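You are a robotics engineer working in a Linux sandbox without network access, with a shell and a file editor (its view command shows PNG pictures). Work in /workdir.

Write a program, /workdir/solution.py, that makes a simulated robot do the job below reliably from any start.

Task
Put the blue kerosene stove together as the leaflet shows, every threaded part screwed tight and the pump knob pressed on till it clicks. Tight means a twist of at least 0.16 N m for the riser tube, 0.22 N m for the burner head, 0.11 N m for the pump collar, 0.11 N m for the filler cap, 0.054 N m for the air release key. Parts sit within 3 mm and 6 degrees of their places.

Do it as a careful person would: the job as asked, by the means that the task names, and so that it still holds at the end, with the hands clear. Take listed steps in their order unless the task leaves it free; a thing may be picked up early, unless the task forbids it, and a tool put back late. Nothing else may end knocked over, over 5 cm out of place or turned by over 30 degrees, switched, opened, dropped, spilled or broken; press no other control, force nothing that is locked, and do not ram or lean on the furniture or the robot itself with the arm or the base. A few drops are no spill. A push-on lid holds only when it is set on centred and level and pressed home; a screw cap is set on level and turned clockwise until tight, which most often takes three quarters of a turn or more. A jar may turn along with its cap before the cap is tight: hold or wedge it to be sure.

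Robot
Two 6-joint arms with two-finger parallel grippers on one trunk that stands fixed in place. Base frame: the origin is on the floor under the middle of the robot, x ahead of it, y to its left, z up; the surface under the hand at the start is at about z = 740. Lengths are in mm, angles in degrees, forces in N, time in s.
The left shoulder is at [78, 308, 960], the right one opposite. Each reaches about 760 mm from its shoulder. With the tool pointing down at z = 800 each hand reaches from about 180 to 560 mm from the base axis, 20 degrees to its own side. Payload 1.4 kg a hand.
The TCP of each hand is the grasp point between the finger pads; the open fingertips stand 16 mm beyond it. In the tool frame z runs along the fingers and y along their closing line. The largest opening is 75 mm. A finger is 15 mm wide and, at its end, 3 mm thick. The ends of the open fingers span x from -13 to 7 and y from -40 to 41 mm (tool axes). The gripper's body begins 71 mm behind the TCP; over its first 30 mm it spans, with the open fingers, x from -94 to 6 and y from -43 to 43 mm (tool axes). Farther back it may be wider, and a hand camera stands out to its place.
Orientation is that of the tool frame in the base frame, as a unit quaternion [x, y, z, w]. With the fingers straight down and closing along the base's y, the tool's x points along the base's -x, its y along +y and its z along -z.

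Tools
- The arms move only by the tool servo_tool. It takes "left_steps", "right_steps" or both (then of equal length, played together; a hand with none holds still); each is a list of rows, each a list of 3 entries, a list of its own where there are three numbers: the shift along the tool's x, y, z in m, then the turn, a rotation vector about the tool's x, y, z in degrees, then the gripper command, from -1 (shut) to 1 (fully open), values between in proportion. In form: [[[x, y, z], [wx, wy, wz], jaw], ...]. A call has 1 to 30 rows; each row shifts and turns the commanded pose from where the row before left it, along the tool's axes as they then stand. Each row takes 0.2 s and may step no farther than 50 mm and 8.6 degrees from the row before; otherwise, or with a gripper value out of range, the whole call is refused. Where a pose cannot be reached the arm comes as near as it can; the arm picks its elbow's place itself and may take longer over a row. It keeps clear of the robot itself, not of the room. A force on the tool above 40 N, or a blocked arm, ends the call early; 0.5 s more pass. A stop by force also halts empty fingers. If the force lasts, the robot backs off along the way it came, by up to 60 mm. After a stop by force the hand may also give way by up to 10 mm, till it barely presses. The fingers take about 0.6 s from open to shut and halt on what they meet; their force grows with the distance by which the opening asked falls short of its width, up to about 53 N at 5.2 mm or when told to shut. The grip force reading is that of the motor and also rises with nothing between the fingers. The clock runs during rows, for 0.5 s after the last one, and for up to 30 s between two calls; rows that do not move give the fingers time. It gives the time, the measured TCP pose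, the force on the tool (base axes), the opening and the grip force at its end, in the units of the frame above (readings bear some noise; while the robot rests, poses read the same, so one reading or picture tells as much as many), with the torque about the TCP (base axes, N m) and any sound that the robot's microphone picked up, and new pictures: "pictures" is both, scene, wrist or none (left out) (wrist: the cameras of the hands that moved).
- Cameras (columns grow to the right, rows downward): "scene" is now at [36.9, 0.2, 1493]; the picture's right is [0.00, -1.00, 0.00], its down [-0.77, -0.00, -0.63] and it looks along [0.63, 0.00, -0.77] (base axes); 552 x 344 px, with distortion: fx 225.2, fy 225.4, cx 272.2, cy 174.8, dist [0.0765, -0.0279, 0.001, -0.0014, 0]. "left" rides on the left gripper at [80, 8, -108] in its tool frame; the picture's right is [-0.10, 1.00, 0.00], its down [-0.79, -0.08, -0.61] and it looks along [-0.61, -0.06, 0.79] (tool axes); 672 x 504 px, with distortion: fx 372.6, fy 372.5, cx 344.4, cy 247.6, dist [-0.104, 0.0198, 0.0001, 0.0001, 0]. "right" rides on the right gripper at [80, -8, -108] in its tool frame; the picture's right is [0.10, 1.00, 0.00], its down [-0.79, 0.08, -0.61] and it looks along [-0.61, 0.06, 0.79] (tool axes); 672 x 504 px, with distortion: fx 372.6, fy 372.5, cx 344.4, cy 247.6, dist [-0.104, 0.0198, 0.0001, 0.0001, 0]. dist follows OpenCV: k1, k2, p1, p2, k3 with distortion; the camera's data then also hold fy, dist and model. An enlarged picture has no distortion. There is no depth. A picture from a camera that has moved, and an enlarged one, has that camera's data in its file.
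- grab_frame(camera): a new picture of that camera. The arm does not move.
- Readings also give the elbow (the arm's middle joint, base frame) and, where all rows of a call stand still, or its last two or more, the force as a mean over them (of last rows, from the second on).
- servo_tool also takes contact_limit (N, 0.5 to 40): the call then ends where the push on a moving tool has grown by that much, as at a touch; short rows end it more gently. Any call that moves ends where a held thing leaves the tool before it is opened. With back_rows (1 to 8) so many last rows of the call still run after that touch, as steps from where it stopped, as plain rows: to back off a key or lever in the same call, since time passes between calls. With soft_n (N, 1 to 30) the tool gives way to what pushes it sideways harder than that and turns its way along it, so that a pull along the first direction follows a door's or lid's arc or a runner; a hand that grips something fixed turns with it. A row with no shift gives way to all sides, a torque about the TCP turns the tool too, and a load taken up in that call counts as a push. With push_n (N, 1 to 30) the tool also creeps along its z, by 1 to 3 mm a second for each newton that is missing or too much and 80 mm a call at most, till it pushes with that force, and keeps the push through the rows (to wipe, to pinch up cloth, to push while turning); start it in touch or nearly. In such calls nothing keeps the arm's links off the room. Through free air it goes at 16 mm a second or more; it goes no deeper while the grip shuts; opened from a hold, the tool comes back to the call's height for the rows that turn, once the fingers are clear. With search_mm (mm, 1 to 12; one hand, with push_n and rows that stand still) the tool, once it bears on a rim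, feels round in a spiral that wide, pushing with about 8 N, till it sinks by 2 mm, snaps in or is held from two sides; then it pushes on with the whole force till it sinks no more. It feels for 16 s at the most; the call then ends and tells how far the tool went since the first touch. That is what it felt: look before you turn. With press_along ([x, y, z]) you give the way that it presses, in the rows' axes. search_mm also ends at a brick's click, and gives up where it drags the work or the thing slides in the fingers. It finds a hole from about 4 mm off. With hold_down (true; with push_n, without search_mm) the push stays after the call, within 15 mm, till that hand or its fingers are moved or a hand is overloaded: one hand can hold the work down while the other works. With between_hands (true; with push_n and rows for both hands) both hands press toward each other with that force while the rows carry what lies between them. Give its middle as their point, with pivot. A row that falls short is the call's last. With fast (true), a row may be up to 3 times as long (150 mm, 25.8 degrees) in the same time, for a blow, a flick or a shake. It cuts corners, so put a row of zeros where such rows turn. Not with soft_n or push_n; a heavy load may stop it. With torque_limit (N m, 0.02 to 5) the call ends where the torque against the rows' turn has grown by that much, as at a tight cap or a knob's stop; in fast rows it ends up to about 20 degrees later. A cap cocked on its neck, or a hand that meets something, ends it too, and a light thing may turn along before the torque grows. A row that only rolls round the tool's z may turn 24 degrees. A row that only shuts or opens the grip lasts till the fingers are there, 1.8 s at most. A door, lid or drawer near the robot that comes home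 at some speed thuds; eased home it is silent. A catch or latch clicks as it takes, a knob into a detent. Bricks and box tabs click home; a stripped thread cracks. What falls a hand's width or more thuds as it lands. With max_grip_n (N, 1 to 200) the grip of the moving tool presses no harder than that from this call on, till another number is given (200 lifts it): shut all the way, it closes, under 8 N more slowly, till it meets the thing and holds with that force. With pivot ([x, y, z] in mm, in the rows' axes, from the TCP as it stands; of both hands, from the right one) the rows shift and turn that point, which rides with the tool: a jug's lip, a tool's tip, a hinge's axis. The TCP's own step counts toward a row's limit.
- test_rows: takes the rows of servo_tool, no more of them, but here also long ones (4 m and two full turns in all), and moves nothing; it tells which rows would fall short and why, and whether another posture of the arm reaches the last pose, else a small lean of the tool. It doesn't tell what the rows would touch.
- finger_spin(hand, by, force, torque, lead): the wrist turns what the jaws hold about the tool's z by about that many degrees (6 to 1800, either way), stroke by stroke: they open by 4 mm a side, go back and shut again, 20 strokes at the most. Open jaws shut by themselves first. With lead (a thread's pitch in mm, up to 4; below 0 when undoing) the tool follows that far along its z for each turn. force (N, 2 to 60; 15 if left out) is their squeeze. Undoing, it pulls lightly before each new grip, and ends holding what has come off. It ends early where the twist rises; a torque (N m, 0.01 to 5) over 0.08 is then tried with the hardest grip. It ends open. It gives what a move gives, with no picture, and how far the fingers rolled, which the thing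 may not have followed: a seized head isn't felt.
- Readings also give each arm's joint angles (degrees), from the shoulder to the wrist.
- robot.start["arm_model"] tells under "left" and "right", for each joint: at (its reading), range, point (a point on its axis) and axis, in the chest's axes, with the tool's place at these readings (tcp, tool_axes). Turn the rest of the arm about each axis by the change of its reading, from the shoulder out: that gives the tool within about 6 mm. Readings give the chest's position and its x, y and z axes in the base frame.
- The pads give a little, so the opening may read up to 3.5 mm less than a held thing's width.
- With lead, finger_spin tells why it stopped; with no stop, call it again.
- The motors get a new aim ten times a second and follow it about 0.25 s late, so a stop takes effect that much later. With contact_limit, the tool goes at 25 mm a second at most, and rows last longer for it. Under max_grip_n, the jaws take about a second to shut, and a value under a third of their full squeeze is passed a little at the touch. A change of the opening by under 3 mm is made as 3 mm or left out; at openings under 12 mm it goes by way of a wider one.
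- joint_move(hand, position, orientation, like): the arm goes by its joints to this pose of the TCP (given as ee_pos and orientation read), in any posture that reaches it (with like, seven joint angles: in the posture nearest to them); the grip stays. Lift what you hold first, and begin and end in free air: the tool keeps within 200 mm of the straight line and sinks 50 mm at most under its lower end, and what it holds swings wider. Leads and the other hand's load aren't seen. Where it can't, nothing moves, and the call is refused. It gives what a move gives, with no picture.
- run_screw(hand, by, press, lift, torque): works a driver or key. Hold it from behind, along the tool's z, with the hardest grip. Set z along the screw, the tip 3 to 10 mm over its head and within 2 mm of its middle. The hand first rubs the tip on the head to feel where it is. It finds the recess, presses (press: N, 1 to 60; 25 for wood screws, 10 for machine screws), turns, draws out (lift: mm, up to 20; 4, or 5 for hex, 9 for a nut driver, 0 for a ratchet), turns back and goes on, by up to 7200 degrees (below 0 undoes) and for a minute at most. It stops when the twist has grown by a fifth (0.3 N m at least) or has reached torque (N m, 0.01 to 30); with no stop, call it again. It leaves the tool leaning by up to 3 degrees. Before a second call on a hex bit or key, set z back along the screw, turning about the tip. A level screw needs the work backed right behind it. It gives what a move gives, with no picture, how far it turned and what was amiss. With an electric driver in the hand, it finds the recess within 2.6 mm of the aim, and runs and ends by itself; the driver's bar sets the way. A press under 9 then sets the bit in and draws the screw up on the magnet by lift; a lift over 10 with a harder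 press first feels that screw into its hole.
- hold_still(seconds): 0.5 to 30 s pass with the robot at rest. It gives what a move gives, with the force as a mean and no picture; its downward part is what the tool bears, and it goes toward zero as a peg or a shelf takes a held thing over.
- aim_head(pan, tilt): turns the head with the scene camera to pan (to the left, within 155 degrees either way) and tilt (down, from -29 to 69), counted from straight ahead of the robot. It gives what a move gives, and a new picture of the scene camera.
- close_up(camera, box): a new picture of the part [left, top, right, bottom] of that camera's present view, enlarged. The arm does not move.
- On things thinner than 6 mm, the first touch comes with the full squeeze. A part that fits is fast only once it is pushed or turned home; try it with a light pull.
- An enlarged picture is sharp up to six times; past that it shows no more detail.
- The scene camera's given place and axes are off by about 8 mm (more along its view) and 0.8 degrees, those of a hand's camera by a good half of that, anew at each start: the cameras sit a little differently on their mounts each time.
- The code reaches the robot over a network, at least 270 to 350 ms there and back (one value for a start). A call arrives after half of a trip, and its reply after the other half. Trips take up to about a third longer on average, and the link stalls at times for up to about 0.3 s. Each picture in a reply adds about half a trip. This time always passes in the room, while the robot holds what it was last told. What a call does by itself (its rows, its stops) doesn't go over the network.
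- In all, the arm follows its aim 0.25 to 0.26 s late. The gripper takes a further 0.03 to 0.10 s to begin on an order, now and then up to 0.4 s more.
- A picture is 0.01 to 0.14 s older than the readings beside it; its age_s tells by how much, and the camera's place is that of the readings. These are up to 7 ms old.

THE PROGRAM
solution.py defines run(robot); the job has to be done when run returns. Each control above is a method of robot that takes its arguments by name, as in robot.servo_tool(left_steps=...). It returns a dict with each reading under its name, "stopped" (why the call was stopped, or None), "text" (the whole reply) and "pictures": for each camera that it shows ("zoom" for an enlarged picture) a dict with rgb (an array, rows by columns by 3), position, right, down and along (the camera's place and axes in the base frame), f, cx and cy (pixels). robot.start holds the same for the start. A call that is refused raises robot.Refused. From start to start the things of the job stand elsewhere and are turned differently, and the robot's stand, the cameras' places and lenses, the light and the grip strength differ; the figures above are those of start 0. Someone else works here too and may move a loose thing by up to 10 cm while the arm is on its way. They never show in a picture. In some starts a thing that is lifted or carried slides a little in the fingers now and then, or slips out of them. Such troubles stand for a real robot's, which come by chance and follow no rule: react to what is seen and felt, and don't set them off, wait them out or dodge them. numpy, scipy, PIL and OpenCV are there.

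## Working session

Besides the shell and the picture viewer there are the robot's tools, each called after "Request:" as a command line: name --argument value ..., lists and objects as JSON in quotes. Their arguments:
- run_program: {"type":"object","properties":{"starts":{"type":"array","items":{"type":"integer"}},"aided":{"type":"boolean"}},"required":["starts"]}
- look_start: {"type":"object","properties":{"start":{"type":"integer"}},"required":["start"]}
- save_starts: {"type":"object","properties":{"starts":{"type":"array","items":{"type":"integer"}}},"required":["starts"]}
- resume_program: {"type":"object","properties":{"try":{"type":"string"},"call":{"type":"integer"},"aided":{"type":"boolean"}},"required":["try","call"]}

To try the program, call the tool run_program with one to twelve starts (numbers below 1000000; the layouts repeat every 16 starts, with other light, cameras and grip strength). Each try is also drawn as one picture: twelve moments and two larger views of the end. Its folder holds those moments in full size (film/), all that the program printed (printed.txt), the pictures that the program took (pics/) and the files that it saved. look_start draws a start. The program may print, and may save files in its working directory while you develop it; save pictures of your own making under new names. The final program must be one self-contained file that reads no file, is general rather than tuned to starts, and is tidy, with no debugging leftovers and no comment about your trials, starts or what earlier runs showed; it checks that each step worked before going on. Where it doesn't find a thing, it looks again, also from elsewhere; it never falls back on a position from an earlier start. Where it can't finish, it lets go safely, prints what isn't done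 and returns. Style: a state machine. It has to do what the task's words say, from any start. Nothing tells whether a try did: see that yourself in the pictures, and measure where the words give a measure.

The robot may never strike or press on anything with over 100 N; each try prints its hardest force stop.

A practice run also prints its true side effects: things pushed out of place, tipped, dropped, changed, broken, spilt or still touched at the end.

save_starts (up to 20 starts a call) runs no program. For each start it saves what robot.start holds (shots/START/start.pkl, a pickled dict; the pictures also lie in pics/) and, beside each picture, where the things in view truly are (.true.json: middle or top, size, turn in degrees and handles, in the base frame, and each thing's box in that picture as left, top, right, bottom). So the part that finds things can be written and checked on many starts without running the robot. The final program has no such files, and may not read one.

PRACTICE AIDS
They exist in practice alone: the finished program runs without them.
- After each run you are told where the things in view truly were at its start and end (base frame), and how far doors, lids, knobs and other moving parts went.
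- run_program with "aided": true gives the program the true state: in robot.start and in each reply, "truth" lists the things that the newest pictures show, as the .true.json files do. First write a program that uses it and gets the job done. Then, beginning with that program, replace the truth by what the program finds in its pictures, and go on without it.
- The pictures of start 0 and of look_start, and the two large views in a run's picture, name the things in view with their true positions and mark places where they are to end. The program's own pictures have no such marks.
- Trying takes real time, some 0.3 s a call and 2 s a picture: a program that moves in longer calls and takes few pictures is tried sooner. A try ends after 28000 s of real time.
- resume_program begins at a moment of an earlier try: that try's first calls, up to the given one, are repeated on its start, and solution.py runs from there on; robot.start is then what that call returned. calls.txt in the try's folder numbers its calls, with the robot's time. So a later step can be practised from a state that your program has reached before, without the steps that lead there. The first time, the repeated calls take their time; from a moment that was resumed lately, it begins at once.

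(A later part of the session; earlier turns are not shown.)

Request:
run_program --starts '[550,552,561,562,563,564,565,566,567,568,569,570]' --aided true

```text
start 550: the program ran to its end; ended at 1948 s after 930 calls; force stops 0; side effects: none; picture: runs/038_start550/film.png
truly, at the start (base frame, mm): stove tank middle [568.0, 89.0, 801.0], turned -97.0 degrees; priming cup middle [328.0, -86.0, 746.0], turned -88.0 degrees; inner burner cap middle [416.0, -77.0, 749.0], turned -69.0 degrees; outer burner cap middle [587.0, -154.0, 754.0], turned -102.0 degrees; stove leg middle [335.0, 360.0, 827.0], turned -163.0 degrees; stove leg middle [349.0, 312.0, 827.0], turned -163.0 degrees; stove leg middle [364.0, 265.0, 827.0], turned -163.0 degrees; pot ring middle [656.0, 441.0, 750.0], turned -106.0 degrees; pump plunger middle [364.0, 212.0, 800.0], turned -73.0 degrees; riser tube middle [418.0, -128.0, 769.0], turned -113.0 degrees; burner head middle [370.0, -289.0, 763.0], turned -104.0 degrees; pump collar middle [430.0, -180.0, 747.0], turned -92.0 degrees; pump knob middle [677.0, -227.0, 751.0], turned -110.0 degrees; filler cap middle [425.0, 466.0, 752.0], turned -103.0 degrees; air release key middle [376.0, -355.0, 751.0], turned -110.0 degrees; stove leg rack middle [354.0, 288.0, 759.0], turned -73.0 degrees
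truly, at the end (base frame, mm): stove tank middle [343.0, -27.0, 801.0], turned -88.0 degrees; outer burner cap middle [340.0, 42.0, 866.0], turned -57.0 degrees; stove leg middle [397.0, 11.0, 827.0], turned -28.0 degrees; stove leg middle [286.0, 7.0, 827.0], turned -148.0 degrees; stove leg middle [337.0, 105.0, 827.0], turned 92.0 degrees; pot ring middle [342.0, 41.0, 902.0], turned 92.0 degrees; pump plunger middle [376.0, -122.0, 850.0], turned -111.0 degrees; riser tube middle [340.0, 41.0, 799.0], turned -104.0 degrees; burner head middle [340.0, 41.0, 841.0], turned -85.0 degrees; pump collar middle [376.0, -123.0, 859.0], turned -47.0 degrees; pump knob middle [376.0, -122.0, 902.0], turned -61.0 degrees; filler cap middle [316.0, -125.0, 858.0], turned 169.0 degrees; air release key middle [316.0, -125.0, 875.0], turned -148.0 degrees; stove leg rack middle [353.0, 287.0, 759.0], turned -73.0 degrees; small oil cup middle [436.0, -773.0, 756.0], turned -90.0 degrees
Setback: the leg has slipped in the fingers
Setback: the fingers have missed the leg
Setback: the fingers have missed the pot ring
Setback: the pump plunger does not go in
The stove is put together.

start 552: the program ran to its end; ended at 1402 s after 667 calls; force stops 0; side effects: none; picture: runs/038_start552/film.png
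truly, at the start (base frame, mm): stove tank middle [553.0, 38.0, 801.0], turned -85.0 degrees; priming cup middle [481.0, -222.0, 746.0], turned -82.0 degrees; inner burner cap middle [647.0, -211.0, 749.0], turned -77.0 degrees; outer burner cap middle [553.0, -233.0, 754.0], turned -101.0 degrees; stove leg middle [447.0, 422.0, 827.0], turned 165.0 degrees; stove leg middle [435.0, 374.0, 827.0], turned 165.0 degrees; stove leg middle [422.0, 325.0, 827.0], turned 165.0 degrees; pot ring middle [620.0, 336.0, 750.0], turned -72.0 degrees; pump plunger middle [395.0, 281.0, 800.0], turned -105.0 degrees; riser tube middle [407.0, -160.0, 769.0], turned -84.0 degrees; burner head middle [409.0, -226.0, 763.0], turned -79.0 degrees; pump collar middle [514.0, -306.0, 747.0], turned -63.0 degrees; pump knob middle [658.0, -344.0, 751.0], turned -116.0 degrees; filler cap middle [550.0, 473.0, 752.0], turned -99.0 degrees; air release key middle [591.0, -301.0, 751.0], turned -67.0 degrees; stove leg rack middle [426.0, 350.0, 759.0], turned -105.0 degrees
truly, at the end (base frame, mm): stove tank middle [339.0, -22.0, 801.0], turned -89.0 degrees; outer burner cap middle [338.0, 47.0, 866.0], turned -6.0 degrees; stove leg middle [336.0, 111.0, 827.0], turned 92.0 degrees; stove leg middle [394.0, 15.0, 827.0], turned -29.0 degrees; stove leg middle [282.0, 13.0, 827.0], turned -149.0 degrees; pot ring middle [337.0, 47.0, 902.0], turned 91.0 degrees; pump plunger middle [370.0, -118.0, 850.0], turned -150.0 degrees; burner head middle [338.0, 46.0, 841.0], turned -35.0 degrees; pump collar middle [370.0, -118.0, 859.0], turned -34.0 degrees; pump knob middle [370.0, -118.0, 902.0], turned -84.0 degrees; filler cap middle [310.0, -119.0, 858.0], turned -113.0 degrees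; air release key middle [310.0, -119.0, 875.0], turned -149.0 degrees; stove leg rack middle [425.0, 350.0, 759.0], turned -105.0 degrees
Setback: the pump collar has slipped in the fingers
The stove is put together.

start 561: the program ran to its end; ended at 1446 s after 668 calls; force stops 0; side effects: none; picture: runs/038_start561/film.png
truly, at the start (base frame, mm): stove tank middle [636.0, 47.0, 801.0], turned -81.0 degrees; priming cup middle [365.0, -123.0, 746.0], turned -126.0 degrees; inner burner cap middle [431.0, -87.0, 749.0], turned -101.0 degrees; outer burner cap middle [624.0, -228.0, 754.0], turned -97.0 degrees; stove leg middle [427.0, 372.0, 827.0], turned 180.0 degrees; stove leg middle [427.0, 322.0, 827.0], turned 180.0 degrees; stove leg middle [427.0, 272.0, 827.0], turned 180.0 degrees; pot ring middle [637.0, 366.0, 750.0], turned -90.0 degrees; pump plunger middle [412.0, 222.0, 800.0], turned -90.0 degrees; riser tube middle [434.0, -144.0, 769.0], turned -106.0 degrees; burner head middle [380.0, -266.0, 763.0], turned -121.0 degrees; pump collar middle [489.0, -199.0, 747.0], turned -122.0 degrees; filler cap middle [480.0, 526.0, 752.0], turned -79.0 degrees; stove leg rack middle [424.0, 297.0, 759.0], turned -90.0 degrees
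truly, at the end (base frame, mm): stove tank middle [340.0, -7.0, 801.0], turned -85.0 degrees; outer burner cap middle [334.0, 61.0, 866.0], turned -54.0 degrees; stove leg middle [329.0, 126.0, 827.0], turned 95.0 degrees; stove leg middle [392.0, 34.0, 827.0], turned -25.0 degrees; stove leg middle [281.0, 25.0, 827.0], turned -145.0 degrees; pot ring middle [333.0, 61.0, 902.0], turned -175.0 degrees; pump plunger middle [377.0, -101.0, 850.0], turned -126.0 degrees; burner head middle [335.0, 61.0, 841.0], turned -86.0 degrees; pump collar middle [377.0, -101.0, 859.0], turned -103.0 degrees; pump knob middle [377.0, -101.0, 902.0], turned -144.0 degrees; filler cap middle [317.0, -106.0, 858.0], turned 146.0 degrees; air release key middle [317.0, -106.0, 875.0], turned -146.0 degrees; stove leg rack middle [424.0, 297.0, 759.0], turned -90.0 degrees
The stove is put together.

start 562: the program ran to its end; ended at 1498 s after 696 calls; force stops 1, the hardest at 40 N; side effects: none; picture: runs/038_start562/film.png
truly, at the start (base frame, mm): stove tank middle [589.0, 58.0, 801.0], turned -84.0 degrees; priming cup middle [463.0, -166.0, 746.0], turned -70.0 degrees; inner burner cap middle [527.0, -156.0, 749.0], turned -99.0 degrees; outer burner cap middle [659.0, -222.0, 754.0], turned -100.0 degrees; stove leg middle [483.0, 425.0, 827.0], turned 167.0 degrees; stove leg middle [471.0, 376.0, 827.0], turned 167.0 degrees; stove leg middle [460.0, 327.0, 827.0], turned 167.0 degrees; pot ring middle [645.0, 404.0, 750.0], turned -94.0 degrees; pump plunger middle [434.0, 282.0, 800.0], turned -103.0 degrees; riser tube middle [394.0, -123.0, 769.0], turned -96.0 degrees; burner head middle [421.0, -330.0, 763.0], turned -114.0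 degrees; pump collar middle [651.0, -353.0, 747.0], turned -116.0 degrees; pump knob middle [555.0, -326.0, 751.0], turned -105.0 degrees; filler cap middle [396.0, 496.0, 752.0], turned -82.0 degrees; air release key middle [523.0, -423.0, 751.0], turned -60.0 degrees; stove leg rack middle [463.0, 352.0, 759.0], turned -103.0 degrees
truly, at the end (base frame, mm): stove tank middle [313.0, -21.0, 801.0], turned -89.0 degrees; priming cup middle [312.0, 47.0, 822.0], turned 25.0 degrees; outer burner cap middle [311.0, 46.0, 866.0], turned -50.0 degrees; stove leg middle [463.0, -159.0, 744.0], turned -66.0 degrees; stove leg middle [368.0, 16.0, 827.0], turned -29.0 degrees; stove leg middle [256.0, 14.0, 827.0], turned -149.0 degrees; pot ring middle [645.0, 404.0, 750.0], turned -94.0 degrees; pump plunger middle [344.0, -117.0, 850.0], turned -164.0 degrees; riser tube middle [312.0, 47.0, 799.0], turned -104.0 degrees; burner head middle [312.0, 47.0, 841.0], turned -82.0 degrees; pump collar middle [343.0, -117.0, 859.0], turned -31.0 degrees; pump knob middle [344.0, -117.0, 902.0], turned -74.0 degrees; filler cap middle [283.0, -118.0, 858.0], turned 157.0 degrees; air release key middle [283.0, -118.0, 875.0], turned 30.0 degrees; stove leg rack middle [464.0, 353.0, 759.0], turned -103.0 degrees
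Setback: let drop
Setback: let drop
Setback: the leg does not get over its seat
Setback: the seat of the leg is out of reach
Setback: the seat of the leg is out of reach
Setback: the seat of the leg is out of reach
Setback: the seat of the leg is out of reach
Setback: the seat of the leg is out of reach
Setback: the seat of the leg is out of reach
Setback: the seat of the leg is out of reach
Not done: leg, pot ring, filler cap, air release key, pump plunger, pump collar, pump knob
Setback: the filler cap has slipped in the fingers
Setback: let drop
The stove is put together.

start 563: the program ran to its end; ended at 1956 s after 1007 calls; force stops 0; side effects: none; picture: runs/038_start563/film.png
truly, at the start (base frame, mm): stove tank middle [540.0, 37.0, 801.0], turned -92.0 degrees; priming cup middle [486.0, -247.0, 746.0], turned -85.0 degrees; inner burner cap middle [492.0, -185.0, 749.0], turned -72.0 degrees; outer burner cap middle [612.0, -199.0, 754.0], turned -90.0 degrees; stove leg middle [515.0, 400.0, 827.0], turned 154.0 degrees; stove leg middle [493.0, 356.0, 827.0], turned 154.0 degrees; stove leg middle [471.0, 311.0, 827.0], turned 154.0 degrees; pot ring middle [665.0, 354.0, 750.0], turned -76.0 degrees; pump plunger middle [436.0, 272.0, 800.0], turned -116.0 degrees; riser tube middle [421.0, -170.0, 769.0], turned -75.0 degrees; burner head middle [407.0, -235.0, 763.0], turned -109.0 degrees; pump collar middle [483.0, -321.0, 747.0], turned -63.0 degrees; pump knob middle [587.0, -301.0, 751.0], turned -83.0 degrees; filler cap middle [424.0, 492.0, 752.0], turned -105.0 degrees; air release key middle [403.0, -371.0, 751.0], turned -54.0 degrees; stove leg rack middle [480.0, 334.0, 759.0], turned -116.0 degrees
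truly, at the end (base frame, mm): stove tank middle [340.0, -24.0, 801.0], turned -87.0 degrees; inner burner cap middle [498.0, -192.0, 749.0], turned -78.0 degrees; outer burner cap middle [503.0, -438.0, 754.0], turned -131.0 degrees; stove leg middle [394.0, 15.0, 827.0], turned -27.0 degrees; stove leg middle [334.0, 109.0, 827.0], turned 93.0 degrees; stove leg middle [283.0, 10.0, 827.0], turned -147.0 degrees; pot ring middle [336.0, 45.0, 902.0], turned -177.0 degrees; pump plunger middle [374.0, -119.0, 850.0], turned -163.0 degrees; burner head middle [338.0, 44.0, 841.0], turned -37.0 degrees; pump collar middle [374.0, -119.0, 859.0], turned -33.0 degrees; pump knob middle [805.0, -202.0, 751.0], turned -105.0 degrees; filler cap middle [314.0, -122.0, 858.0], turned 135.0 degrees; air release key middle [314.0, -122.0, 875.0], turned 32.0 degrees; stove leg rack middle [480.0, 334.0, 759.0], turned -116.0 degrees
Setback: let drop
Setback: the burner head is not where it seemed to be
Setback: the burner head is not where it seemed to be
Setback: the burner head is not where it seemed to be
Setback: the burner head is not where it seemed to be
Setback: the burner head is not where it seemed to be
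Setback: the burner head is not where it seemed to be
Setback: the burner head is not where it seemed to be
Setback: the burner head is not where it seemed to be
Not done: burner head, inner burner cap, outer burner cap, leg, leg, leg, pot ring, filler cap, air release key, pump plunger, pump collar, pump knob
Setback: let drop
Setback: the leg does not show in the fingers
Setback: the leg does not show in the fingers
Setback: the leg does not show in the fingers
Setback: let drop
Setback: the pump knob is out of reach
Setback: the pump knob is out of reach
Setback: the pump knob is out of reach
Setback: the pump knob is out of reach
Setback: the pump knob is out of reach
Setback: the pump knob is out of reach
Setback: the pump knob is out of reach
Setback: the pump knob is out of reach
Not done: pump knob
The stove is put together.

start 564: the program ran to its end; ended at 1238 s after 619 calls; force stops 0; side effects: none; picture: runs/038_start564/film.png
truly, at the start (base frame, mm): stove tank middle [512.0, -10.0, 801.0], turned -96.0 degrees; priming cup middle [405.0, -281.0, 746.0], turned -79.0 degrees; inner burner cap middle [549.0, -233.0, 749.0], turned -108.0 degrees; outer burner cap middle [671.0, -269.0, 754.0], turned -99.0 degrees; stove leg middle [457.0, 370.0, 827.0], turned 167.0 degrees; stove leg middle [445.0, 321.0, 827.0], turned 167.0 degrees; stove leg middle [434.0, 272.0, 827.0], turned 167.0 degrees; pot ring middle [657.0, 271.0, 750.0], turned -74.0 degrees; pump plunger middle [408.0, 227.0, 800.0], turned -103.0 degrees; riser tube middle [497.0, -232.0, 769.0], turned -103.0 degrees; burner head middle [469.0, -373.0, 763.0], turned -87.0 degrees; pump collar middle [629.0, -343.0, 747.0], turned -74.0 degrees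; filler cap middle [411.0, 466.0, 752.0], turned -54.0 degrees; air release key middle [513.0, -311.0, 751.0], turned -54.0 degrees; stove leg rack middle [437.0, 297.0, 759.0], turned -103.0 degrees
truly, at the end (base frame, mm): stove tank middle [332.0, -27.0, 801.0], turned -92.0 degrees; outer burner cap middle [334.0, 41.0, 866.0], turned -56.0 degrees; stove leg middle [335.0, 106.0, 827.0], turned 88.0 degrees; stove leg middle [389.0, 8.0, 827.0], turned -32.0 degrees; stove leg middle [278.0, 11.0, 827.0], turned -152.0 degrees; pot ring middle [335.0, 44.0, 902.0], turned -175.0 degrees; pump plunger middle [491.0, 124.0, 746.0], turned -106.0 degrees; burner head middle [334.0, 42.0, 841.0], turned -43.0 degrees; pump collar middle [361.0, -457.0, 747.0], turned -95.0 degrees; pump knob middle [564.0, -355.0, 751.0], turned -83.0 degrees; filler cap middle [376.0, -4.0, 766.0], turned 118.0 degrees; air release key middle [513.0, -311.0, 751.0], turned -54.0 degrees; stove leg rack middle [437.0, 297.0, 759.0], turned -103.0 degrees
Setback: let drop
Setback: let drop
Setback: the filler cap is not where it seemed to be
Setback: the filler cap is not where it seemed to be
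Setback: the filler cap is not where it seemed to be
Setback: the filler cap is out of reach
Setback: the filler cap is out of reach
Setback: the filler cap is out of reach
Setback: the filler cap is out of reach
Setback: the filler cap is out of reach
Not done: filler cap, air release key, pump plunger, pump collar, pump knob
Setback: let drop
Setback: the pump plunger does not show in the fingers
Setback: the pump plunger does not show in the fingers
Setback: the pump plunger does not show in the fingers
Setback: the pump plunger does not show in the fingers
Setback: the pump plunger does not show in the fingers
Setback: the pump plunger does not show in the fingers
Setback: the pump plunger does not show in the fingers
Setback: the pump plunger does not show in the fingers
Not done: pump plunger, pump collar, pump knob
The stove is put together.

start 565: the program ran to its end; ended at 2269 s after 1049 calls; force stops 0; side effects: none; picture: runs/038_start565/film.png
truly, at the start (base frame, mm): stove tank middle [539.0, -1.0, 801.0], turned -99.0 degrees; priming cup middle [384.0, -223.0, 746.0], turned -105.0 degrees; inner burner cap middle [566.0, -206.0, 749.0], turned -73.0 degrees; outer burner cap middle [460.0, -213.0, 754.0], turned -88.0 degrees; stove leg middle [496.0, 373.0, 827.0], turned -180.0 degrees; stove leg middle [496.0, 323.0, 827.0], turned -180.0 degrees; stove leg middle [496.0, 273.0, 827.0], turned -180.0 degrees; pot ring middle [666.0, 331.0, 750.0], turned -96.0 degrees; pump plunger middle [481.0, 223.0, 800.0], turned -90.0 degrees; riser tube middle [388.0, -134.0, 769.0], turned -84.0 degrees; burner head middle [464.0, -365.0, 763.0], turned -93.0 degrees; pump collar middle [594.0, -320.0, 747.0], turned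 -110.0 degrees; pump knob middle [589.0, -263.0, 751.0], turned -129.0 degrees; filler cap middle [590.0, 489.0, 752.0], turned -56.0 degrees; air release key middle [518.0, -492.0, 751.0], turned -111.0 degrees; stove leg rack middle [493.0, 298.0, 759.0], turned -90.0 degrees
truly, at the end (base frame, mm): stove tank middle [319.0, -24.0, 801.0], turned -88.0 degrees; priming cup middle [316.0, 45.0, 822.0], turned -45.0 degrees; inner burner cap middle [566.0, -206.0, 749.0], turned -73.0 degrees; outer burner cap middle [460.0, -213.0, 754.0], turned -88.0 degrees; stove leg middle [496.0, 373.0, 827.0], turned -180.0 degrees; stove leg middle [496.0, 323.0, 827.0], turned -180.0 degrees; stove leg middle [322.0, -141.0, 849.0], turned 166.0 degrees; pot ring middle [666.0, 331.0, 750.0], turned -96.0 degrees; pump plunger middle [352.0, -119.0, 850.0], turned -141.0 degrees; riser tube middle [317.0, 45.0, 799.0], turned 17.0 degrees; burner head middle [467.0, -323.0, 760.0], turned 125.0 degrees; pump collar middle [351.0, -119.0, 859.0], turned -56.0 degrees; pump knob middle [352.0, -119.0, 902.0], turned -107.0 degrees; filler cap middle [291.0, -121.0, 858.0], turned -132.0 degrees; air release key middle [291.0, -121.0, 878.0], turned 22.0 degrees; stove leg rack middle [494.0, 298.0, 759.0], turned -90.0 degrees
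Setback: let drop
Setback: the burner head has slipped in the fingers
Setback: the burner head is out of reach
Setback: the burner head is out of reach
Setback: the burner head is out of reach
Setback: the burner head is out of reach
Setback: the burner head is out of reach
Setback: the burner head is out of reach
Setback: the burner head is out of reach
Not done: burner head, inner burner cap, outer burner cap, leg, leg, leg, pot ring, filler cap, air release key, pump plunger, pump collar, pump knob
Setback: let drop
Setback: the leg is not where it was
Setback: the leg is not where it was
Setback: the leg is not where it was
Setback: the leg is not where it seemed to be
Setback: the leg is not where it seemed to be
Setback: the leg is not where it seemed to be
Setback: the leg is not where it seemed to be
Setback: the leg is not where it seemed to be
Not done: leg, leg, leg, pot ring, filler cap, air release key, pump plunger, pump collar, pump knob
Setback: the fingers have missed the air release key
Setback: let drop
Setback: the air release key is out of reach
Setback: the air release key is out of reach
Setback: the air release key is out of reach
Setback: the air release key is out of reach
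Setback: the air release key is out of reach
Setback: the air release key is out of reach
Setback: the air release key is out of reach
Not done: air release key, pump plunger, pump collar, pump knob
Setback: the pump plunger does not go in
Setback: the pump plunger does not go in
The stove is put together.

start 566: the program ran to its end; ended at 2486 s after 1195 calls; force stops 0; side effects: none; picture: runs/038_start566/film.png
truly, at the start (base frame, mm): stove tank middle [568.0, 89.0, 801.0], turned -97.0 degrees; priming cup middle [328.0, -86.0, 746.0], turned -88.0 degrees; inner burner cap middle [416.0, -77.0, 749.0], turned -69.0 degrees; outer burner cap middle [587.0, -154.0, 754.0], turned -102.0 degrees; stove leg middle [335.0, 360.0, 827.0], turned -163.0 degrees; stove leg middle [349.0, 312.0, 827.0], turned -163.0 degrees; stove leg middle [364.0, 265.0, 827.0], turned -163.0 degrees; pot ring middle [656.0, 441.0, 750.0], turned -106.0 degrees; pump plunger middle [364.0, 212.0, 800.0], turned -73.0 degrees; riser tube middle [418.0, -128.0, 769.0], turned -113.0 degrees; burner head middle [370.0, -289.0, 763.0], turned -104.0 degrees; pump collar middle [430.0, -180.0, 747.0], turned -92.0 degrees; pump knob middle [677.0, -227.0, 751.0], turned -110.0 degrees; filler cap middle [425.0, 466.0, 752.0], turned -103.0 degrees; air release key middle [376.0, -355.0, 751.0], turned -110.0 degrees; stove leg rack middle [354.0, 288.0, 759.0], turned -73.0 degrees
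truly, at the end (base frame, mm): stove tank middle [332.0, -28.0, 801.0], turned -88.0 degrees; priming cup middle [331.0, 40.0, 822.0], turned -156.0 degrees; inner burner cap middle [277.0, -434.0, 751.0], turned -120.0 degrees; outer burner cap middle [499.0, -149.0, 754.0], turned -82.0 degrees; stove leg middle [329.0, 105.0, 827.0], turned 92.0 degrees; stove leg middle [387.0, 10.0, 827.0], turned -28.0 degrees; stove leg middle [276.0, 7.0, 827.0], turned -148.0 degrees; pot ring middle [329.0, 41.0, 902.0], turned -178.0 degrees; pump plunger middle [483.0, 80.0, 746.0], turned 86.0 degrees; riser tube middle [330.0, 41.0, 799.0], turned -103.0 degrees; burner head middle [330.0, 41.0, 841.0], turned -74.0 degrees; pump collar middle [482.0, -387.0, 747.0], turned -72.0 degrees; pump knob middle [441.0, -226.0, 751.0], turned -87.0 degrees; filler cap middle [304.0, -125.0, 858.0], turned -165.0 degrees; air release key middle [304.0, -125.0, 875.0], turned -148.0 degrees; stove leg rack middle [351.0, 287.0, 759.0], turned -74.0 degrees
Setback: let drop
Setback: the inner burner cap does not go in
Setback: the inner burner cap does not go in
Setback: the inner burner cap does not go in
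Setback: the inner burner cap is not where it was
Setback: the inner burner cap does not go in
Setback: the inner burner cap is out of reach
Setback: the inner burner cap is out of reach
Setback: the inner burner cap is out of reach
Not done: inner burner cap, outer burner cap, leg, leg, leg, pot ring, filler cap, air release key, pump plunger, pump collar, pump knob
Setback: the fingers have missed the filler cap
Setback: let drop
Setback: the pump plunger is not where it was
Setback: the pump plunger is out of reach
Setback: the pump plunger is out of reach
Setback: the pump plunger is out of reach
Setback: the pump plunger is out of reach
Setback: the pump plunger is out of reach
Setback: the pump plunger is out of reach
Setback: the pump plunger is out of reach
Not done: pump plunger, pump collar, pump knob
The stove is put together.

start 567: the program ran to its end; ended at 1674 s after 766 calls; force stops 0; side effects: none; picture: runs/038_start567/film.png
truly, at the start (base frame, mm): stove tank middle [653.0, 39.0, 801.0], turned -89.0 degrees; priming cup middle [504.0, -244.0, 746.0], turned -95.0 degrees; inner burner cap middle [569.0, -225.0, 749.0], turned -124.0 degrees; outer burner cap middle [622.0, -281.0, 754.0], turned -103.0 degrees; stove leg middle [431.0, 347.0, 827.0], turned 169.0 degrees; stove leg middle [422.0, 298.0, 827.0], turned 169.0 degrees; stove leg middle [412.0, 249.0, 827.0], turned 169.0 degrees; pot ring middle [598.0, 310.0, 750.0], turned -84.0 degrees; pump plunger middle [388.0, 203.0, 800.0], turned -101.0 degrees; riser tube middle [468.0, -138.0, 769.0], turned -57.0 degrees; burner head middle [381.0, -203.0, 763.0], turned -55.0 degrees; pump collar middle [553.0, -322.0, 747.0], turned -79.0 degrees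; filler cap middle [357.0, 450.0, 752.0], turned -71.0 degrees; air release key middle [470.0, -425.0, 751.0], turned -104.0 degrees; stove leg rack middle [415.0, 274.0, 759.0], turned -101.0 degrees
truly, at the end (base frame, mm): stove tank middle [338.0, -19.0, 801.0], turned -89.0 degrees; priming cup middle [336.0, 49.0, 822.0], turned -50.0 degrees; inner burner cap middle [336.0, 49.0, 861.0], turned -74.0 degrees; outer burner cap middle [431.0, -91.0, 760.0], turned 23.0 degrees; stove leg middle [360.0, 240.0, 761.0], turned 169.0 degrees; stove leg middle [392.0, 19.0, 827.0], turned -29.0 degrees; stove leg middle [281.0, 15.0, 827.0], turned -149.0 degrees; pot ring middle [598.0, 310.0, 750.0], turned -84.0 degrees; pump plunger middle [369.0, -115.0, 850.0], turned -152.0 degrees; riser tube middle [336.0, 49.0, 799.0], turned -44.0 degrees; burner head middle [336.0, 49.0, 841.0], turned -39.0 degrees; pump collar middle [369.0, -115.0, 859.0], turned 12.0 degrees; pump knob middle [369.0, -115.0, 902.0], turned -39.0 degrees; filler cap middle [309.0, -117.0, 858.0], turned 166.0 degrees; air release key middle [309.0, -117.0, 875.0], turned 33.0 degrees; stove leg rack middle [413.0, 274.0, 759.0], turned -101.0 degrees
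Setback: let drop
Setback: the outer burner cap is out of reach
Setback: the outer burner cap is out of reach
Setback: the outer burner cap is out of reach
Setback: the outer burner cap is out of reach
Setback: the outer burner cap is out of reach
Setback: the outer burner cap is out of reach
Setback: the outer burner cap is out of reach
Setback: the outer burner cap is out of reach
Not done: outer burner cap, leg, leg, leg, pot ring, filler cap, air release key, pump plunger, pump collar, pump knob
Setback: let drop
Setback: the leg is out of reach
Setback: the leg is out of reach
Setback: the leg is out of reach
Setback: the leg is out of reach
Setback: the leg is out of reach
Setback: the leg is out of reach
Setback: the leg is out of reach
Setback: the leg is out of reach
Not done: leg, pot ring, filler cap, air release key, pump plunger, pump collar, pump knob
Setback: let drop
The stove is put together.

start 568: the program ran to its end; ended at 2032 s after 968 calls; force stops 0; side effects: pstove filler was dropped, not set down; pstove cup was dropped, not set down; pstove leg1 was dropped, not set down; picture: runs/038_start568/film.png
truly, at the start (base frame, mm): stove tank middle [553.0, 38.0, 801.0], turned -85.0 degrees; priming cup middle [481.0, -222.0, 746.0], turned -82.0 degrees; inner burner cap middle [647.0, -211.0, 749.0], turned -77.0 degrees; outer burner cap middle [553.0, -233.0, 754.0], turned -101.0 degrees; stove leg middle [447.0, 422.0, 827.0], turned 165.0 degrees; stove leg middle [435.0, 374.0, 827.0], turned 165.0 degrees; stove leg middle [422.0, 325.0, 827.0], turned 165.0 degrees; pot ring middle [620.0, 336.0, 750.0], turned -72.0 degrees; pump plunger middle [395.0, 281.0, 800.0], turned -105.0 degrees; riser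 tube middle [407.0, -160.0, 769.0], turned -84.0 degrees; burner head middle [409.0, -226.0, 763.0], turned -79.0 degrees; pump collar middle [514.0, -306.0, 747.0], turned -63.0 degrees; pump knob middle [658.0, -344.0, 751.0], turned -116.0 degrees; filler cap middle [550.0, 473.0, 752.0], turned -99.0 degrees; air release key middle [591.0, -301.0, 751.0], turned -67.0 degrees; stove leg rack middle [426.0, 350.0, 759.0], turned -105.0 degrees
truly, at the end (base frame, mm): stove tank middle [342.0, -26.0, 801.0], turned -89.0 degrees; priming cup middle [341.0, 42.0, 822.0], turned -155.0 degrees; outer burner cap middle [342.0, 43.0, 866.0], turned 4.0 degrees; stove leg middle [398.0, 11.0, 827.0], turned -29.0 degrees; stove leg middle [341.0, 106.0, 827.0], turned 91.0 degrees; stove leg middle [287.0, 10.0, 827.0], turned -149.0 degrees; pot ring middle [344.0, 41.0, 902.0], turned -90.0 degrees; pump plunger middle [373.0, -122.0, 850.0], turned -153.0 degrees; riser tube middle [341.0, 43.0, 799.0], turned -164.0 degrees; burner head middle [341.0, 43.0, 841.0], turned -33.0 degrees; pump collar middle [373.0, -122.0, 859.0], turned -49.0 degrees; pump knob middle [373.0, -122.0, 902.0], turned -76.0 degrees; filler cap middle [313.0, -123.0, 858.0], turned 162.0 degrees; air release key middle [313.0, -123.0, 875.0], turned -149.0 degrees; stove leg rack middle [424.0, 350.0, 759.0], turned -105.0 degrees
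Setback: let drop
Setback: the outer burner cap has slipped in the fingers
Setback: let drop
Setback: the leg has slipped in the fingers
Setback: the fingers have missed the leg
Setback: the fingers have missed the leg
Setback: the fingers have missed the leg
Setback: the fingers have missed the leg
Setback: let drop
The stove is put together.

start 569: the program ran to its end; ended at 1363 s after 659 calls; force stops 0; side effects: none; picture: runs/038_start569/film.png
truly, at the start (base frame, mm): stove tank middle [514.0, 34.0, 801.0], turned -91.0 degrees; priming cup middle [358.0, -139.0, 746.0], turned -127.0 degrees; inner burner cap middle [528.0, -219.0, 749.0], turned -106.0 degrees; outer burner cap middle [579.0, -263.0, 754.0], turned -92.0 degrees; stove leg middle [446.0, 420.0, 827.0], turned -176.0 degrees; stove leg middle [450.0, 370.0, 827.0], turned -176.0 degrees; stove leg middle [453.0, 320.0, 827.0], turned -176.0 degrees; pot ring middle [607.0, 296.0, 750.0], turned -90.0 degrees; pump plunger middle [442.0, 269.0, 800.0], turned -86.0 degrees; riser tube middle [450.0, -163.0, 769.0], turned -98.0 degrees; burner head middle [391.0, -292.0, 763.0], turned -76.0 degrees; pump collar middle [530.0, -356.0, 747.0], turned -90.0 degrees; pump knob middle [688.0, -223.0, 751.0], turned -80.0 degrees; filler cap middle [618.0, 496.0, 752.0], turned -97.0 degrees; air release key middle [468.0, -268.0, 751.0], turned -86.0 degrees; stove leg rack middle [449.0, 345.0, 759.0], turned -86.0 degrees
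truly, at the end (base frame, mm): stove tank middle [324.0, -18.0, 801.0], turned -88.0 degrees; outer burner cap middle [323.0, 51.0, 866.0], turned -150.0 degrees; stove leg middle [321.0, 115.0, 827.0], turned 92.0 degrees; stove leg middle [380.0, 20.0, 827.0], turned -28.0 degrees; stove leg middle [267.0, 17.0, 827.0], turned -149.0 degrees; pot ring middle [324.0, 38.0, 902.0], turned -89.0 degrees; pump plunger middle [494.0, 149.0, 746.0], turned 73.0 degrees; burner head middle [323.0, 50.0, 841.0], turned 25.0 degrees; pump collar middle [530.0, -356.0, 747.0], turned -90.0 degrees; pump knob middle [485.0, -454.0, 751.0], turned -100.0 degrees; filler cap middle [296.0, -116.0, 858.0], turned 174.0 degrees; air release key middle [296.0, -116.0, 875.0], turned -148.0 degrees; stove leg rack middle [449.0, 345.0, 759.0], turned -86.0 degrees
Setback: let drop
Setback: let drop
Setback: the air release key is not where it seemed to be
Setback: let drop
Setback: the pump plunger does not show in the fingers
Setback: the pump plunger does not show in the fingers
Setback: the pump plunger does not show in the fingers
Setback: the pump plunger does not show in the fingers
Setback: the pump plunger does not show in the fingers
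Setback: the pump plunger does not show in the fingers
Setback: the pump plunger does not show in the fingers
Setback: the pump plunger does not show in the fingers
Not done: pump plunger, pump collar, pump knob
The stove is put together.

start 570: the program ran to its end; ended at 2322 s after 1137 calls; force stops 0; side effects: pstove outer was dropped, not set down; pstove riser was dropped, not set down; pstove leg2 was dropped, not set down; picture: runs/038_start570/film.png
truly, at the start (base frame, mm): stove tank middle [645.0, 35.0, 801.0], turned -87.0 degrees; priming cup middle [427.0, -234.0, 746.0], turned -108.0 degrees; inner burner cap middle [530.0, -185.0, 749.0], turned -73.0 degrees; outer burner cap middle [629.0, -230.0, 754.0], turned -99.0 degrees; stove leg middle [390.0, 421.0, 827.0], turned -167.0 degrees; stove leg middle [401.0, 372.0, 827.0], turned -167.0 degrees; stove leg middle [412.0, 324.0, 827.0], turned -167.0 degrees; pot ring middle [618.0, 333.0, 750.0], turned -111.0 degrees; pump plunger middle [409.0, 272.0, 800.0], turned -77.0 degrees; riser tube middle [471.0, -167.0, 769.0], turned -127.0 degrees; burner head middle [489.0, -317.0, 763.0], turned -97.0 degrees; pump collar middle [561.0, -267.0, 747.0], turned -66.0 degrees; filler cap middle [385.0, 504.0, 752.0], turned -72.0 degrees; air release key middle [431.0, -345.0, 751.0], turned -105.0 degrees; stove leg rack middle [404.0, 347.0, 759.0], turned -77.0 degrees
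truly, at the end (base frame, mm): stove tank middle [344.0, -10.0, 801.0], turned -93.0 degrees; priming cup middle [348.0, 59.0, 822.0], turned -83.0 degrees; inner burner cap middle [347.0, 59.0, 861.0], turned -3.0 degrees; outer burner cap middle [396.0, 61.0, 764.0], turned 154.0 degrees; stove leg middle [401.0, 24.0, 827.0], turned -33.0 degrees; stove leg middle [290.0, 30.0, 827.0], turned -153.0 degrees; stove leg middle [353.0, 127.0, 754.0], turned -112.0 degrees; pot ring middle [618.0, 333.0, 750.0], turned -111.0 degrees; pump plunger middle [367.0, -108.0, 850.0], turned -137.0 degrees; burner head middle [347.0, 59.0, 841.0], turned -73.0 degrees; pump collar middle [367.0, -108.0, 859.0], turned -105.0 degrees; pump knob middle [367.0, -108.0, 902.0], turned 45.0 degrees; filler cap middle [307.0, -104.0, 858.0], turned -156.0 degrees; air release key middle [307.0, -104.0, 875.0], turned -153.0 degrees; stove leg rack middle [404.0, 347.0, 759.0], turned -77.0 degrees
Setback: let drop
Setback: let drop
Setback: the leg is not on the stove
Setback: the seat of the leg is out of reach
Setback: the leg does not go in
Setback: the leg does not go in
Setback: the leg is not on the stove
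Setback: the leg is out of reach
Setback: the leg is out of reach
Setback: the leg is out of reach
Setback: the leg is out of reach
Not done: leg, pot ring, filler cap, air release key, pump plunger, pump collar, pump knob
Setback: the pump plunger does not go in
Setback: let drop
The stove is put together.
```

```bash
cd /workdir && ls runs | grep -v mock | sed 's/_start.*//' | sort | uniq -c | tail -8; for s in 550 552 561; do echo == $s; grep -E "SETBACK|Traceback|DROP|SKIP" runs/038_start$s/dev.txt | cut -c1-200; done
```

```text
      8 028
     12 029
      4 030
      3 031
      3 032
      2 033
     12 034
     12 038
== 550
759s c349 p57 SETBACK Trouble('the leg has slipped in the fingers')
1000s c462 p90 SETBACK Trouble('the fingers have missed the leg')
1148s c538 p107 SETBACK Trouble('the fingers have missed the pot ring')
1686s c799 p135 SETBACK Trouble('the pump plunger does not go in')
== 552
1200s c565 p103 SETBACK Trouble('the pump collar has slipped in the fingers')
== 561
```

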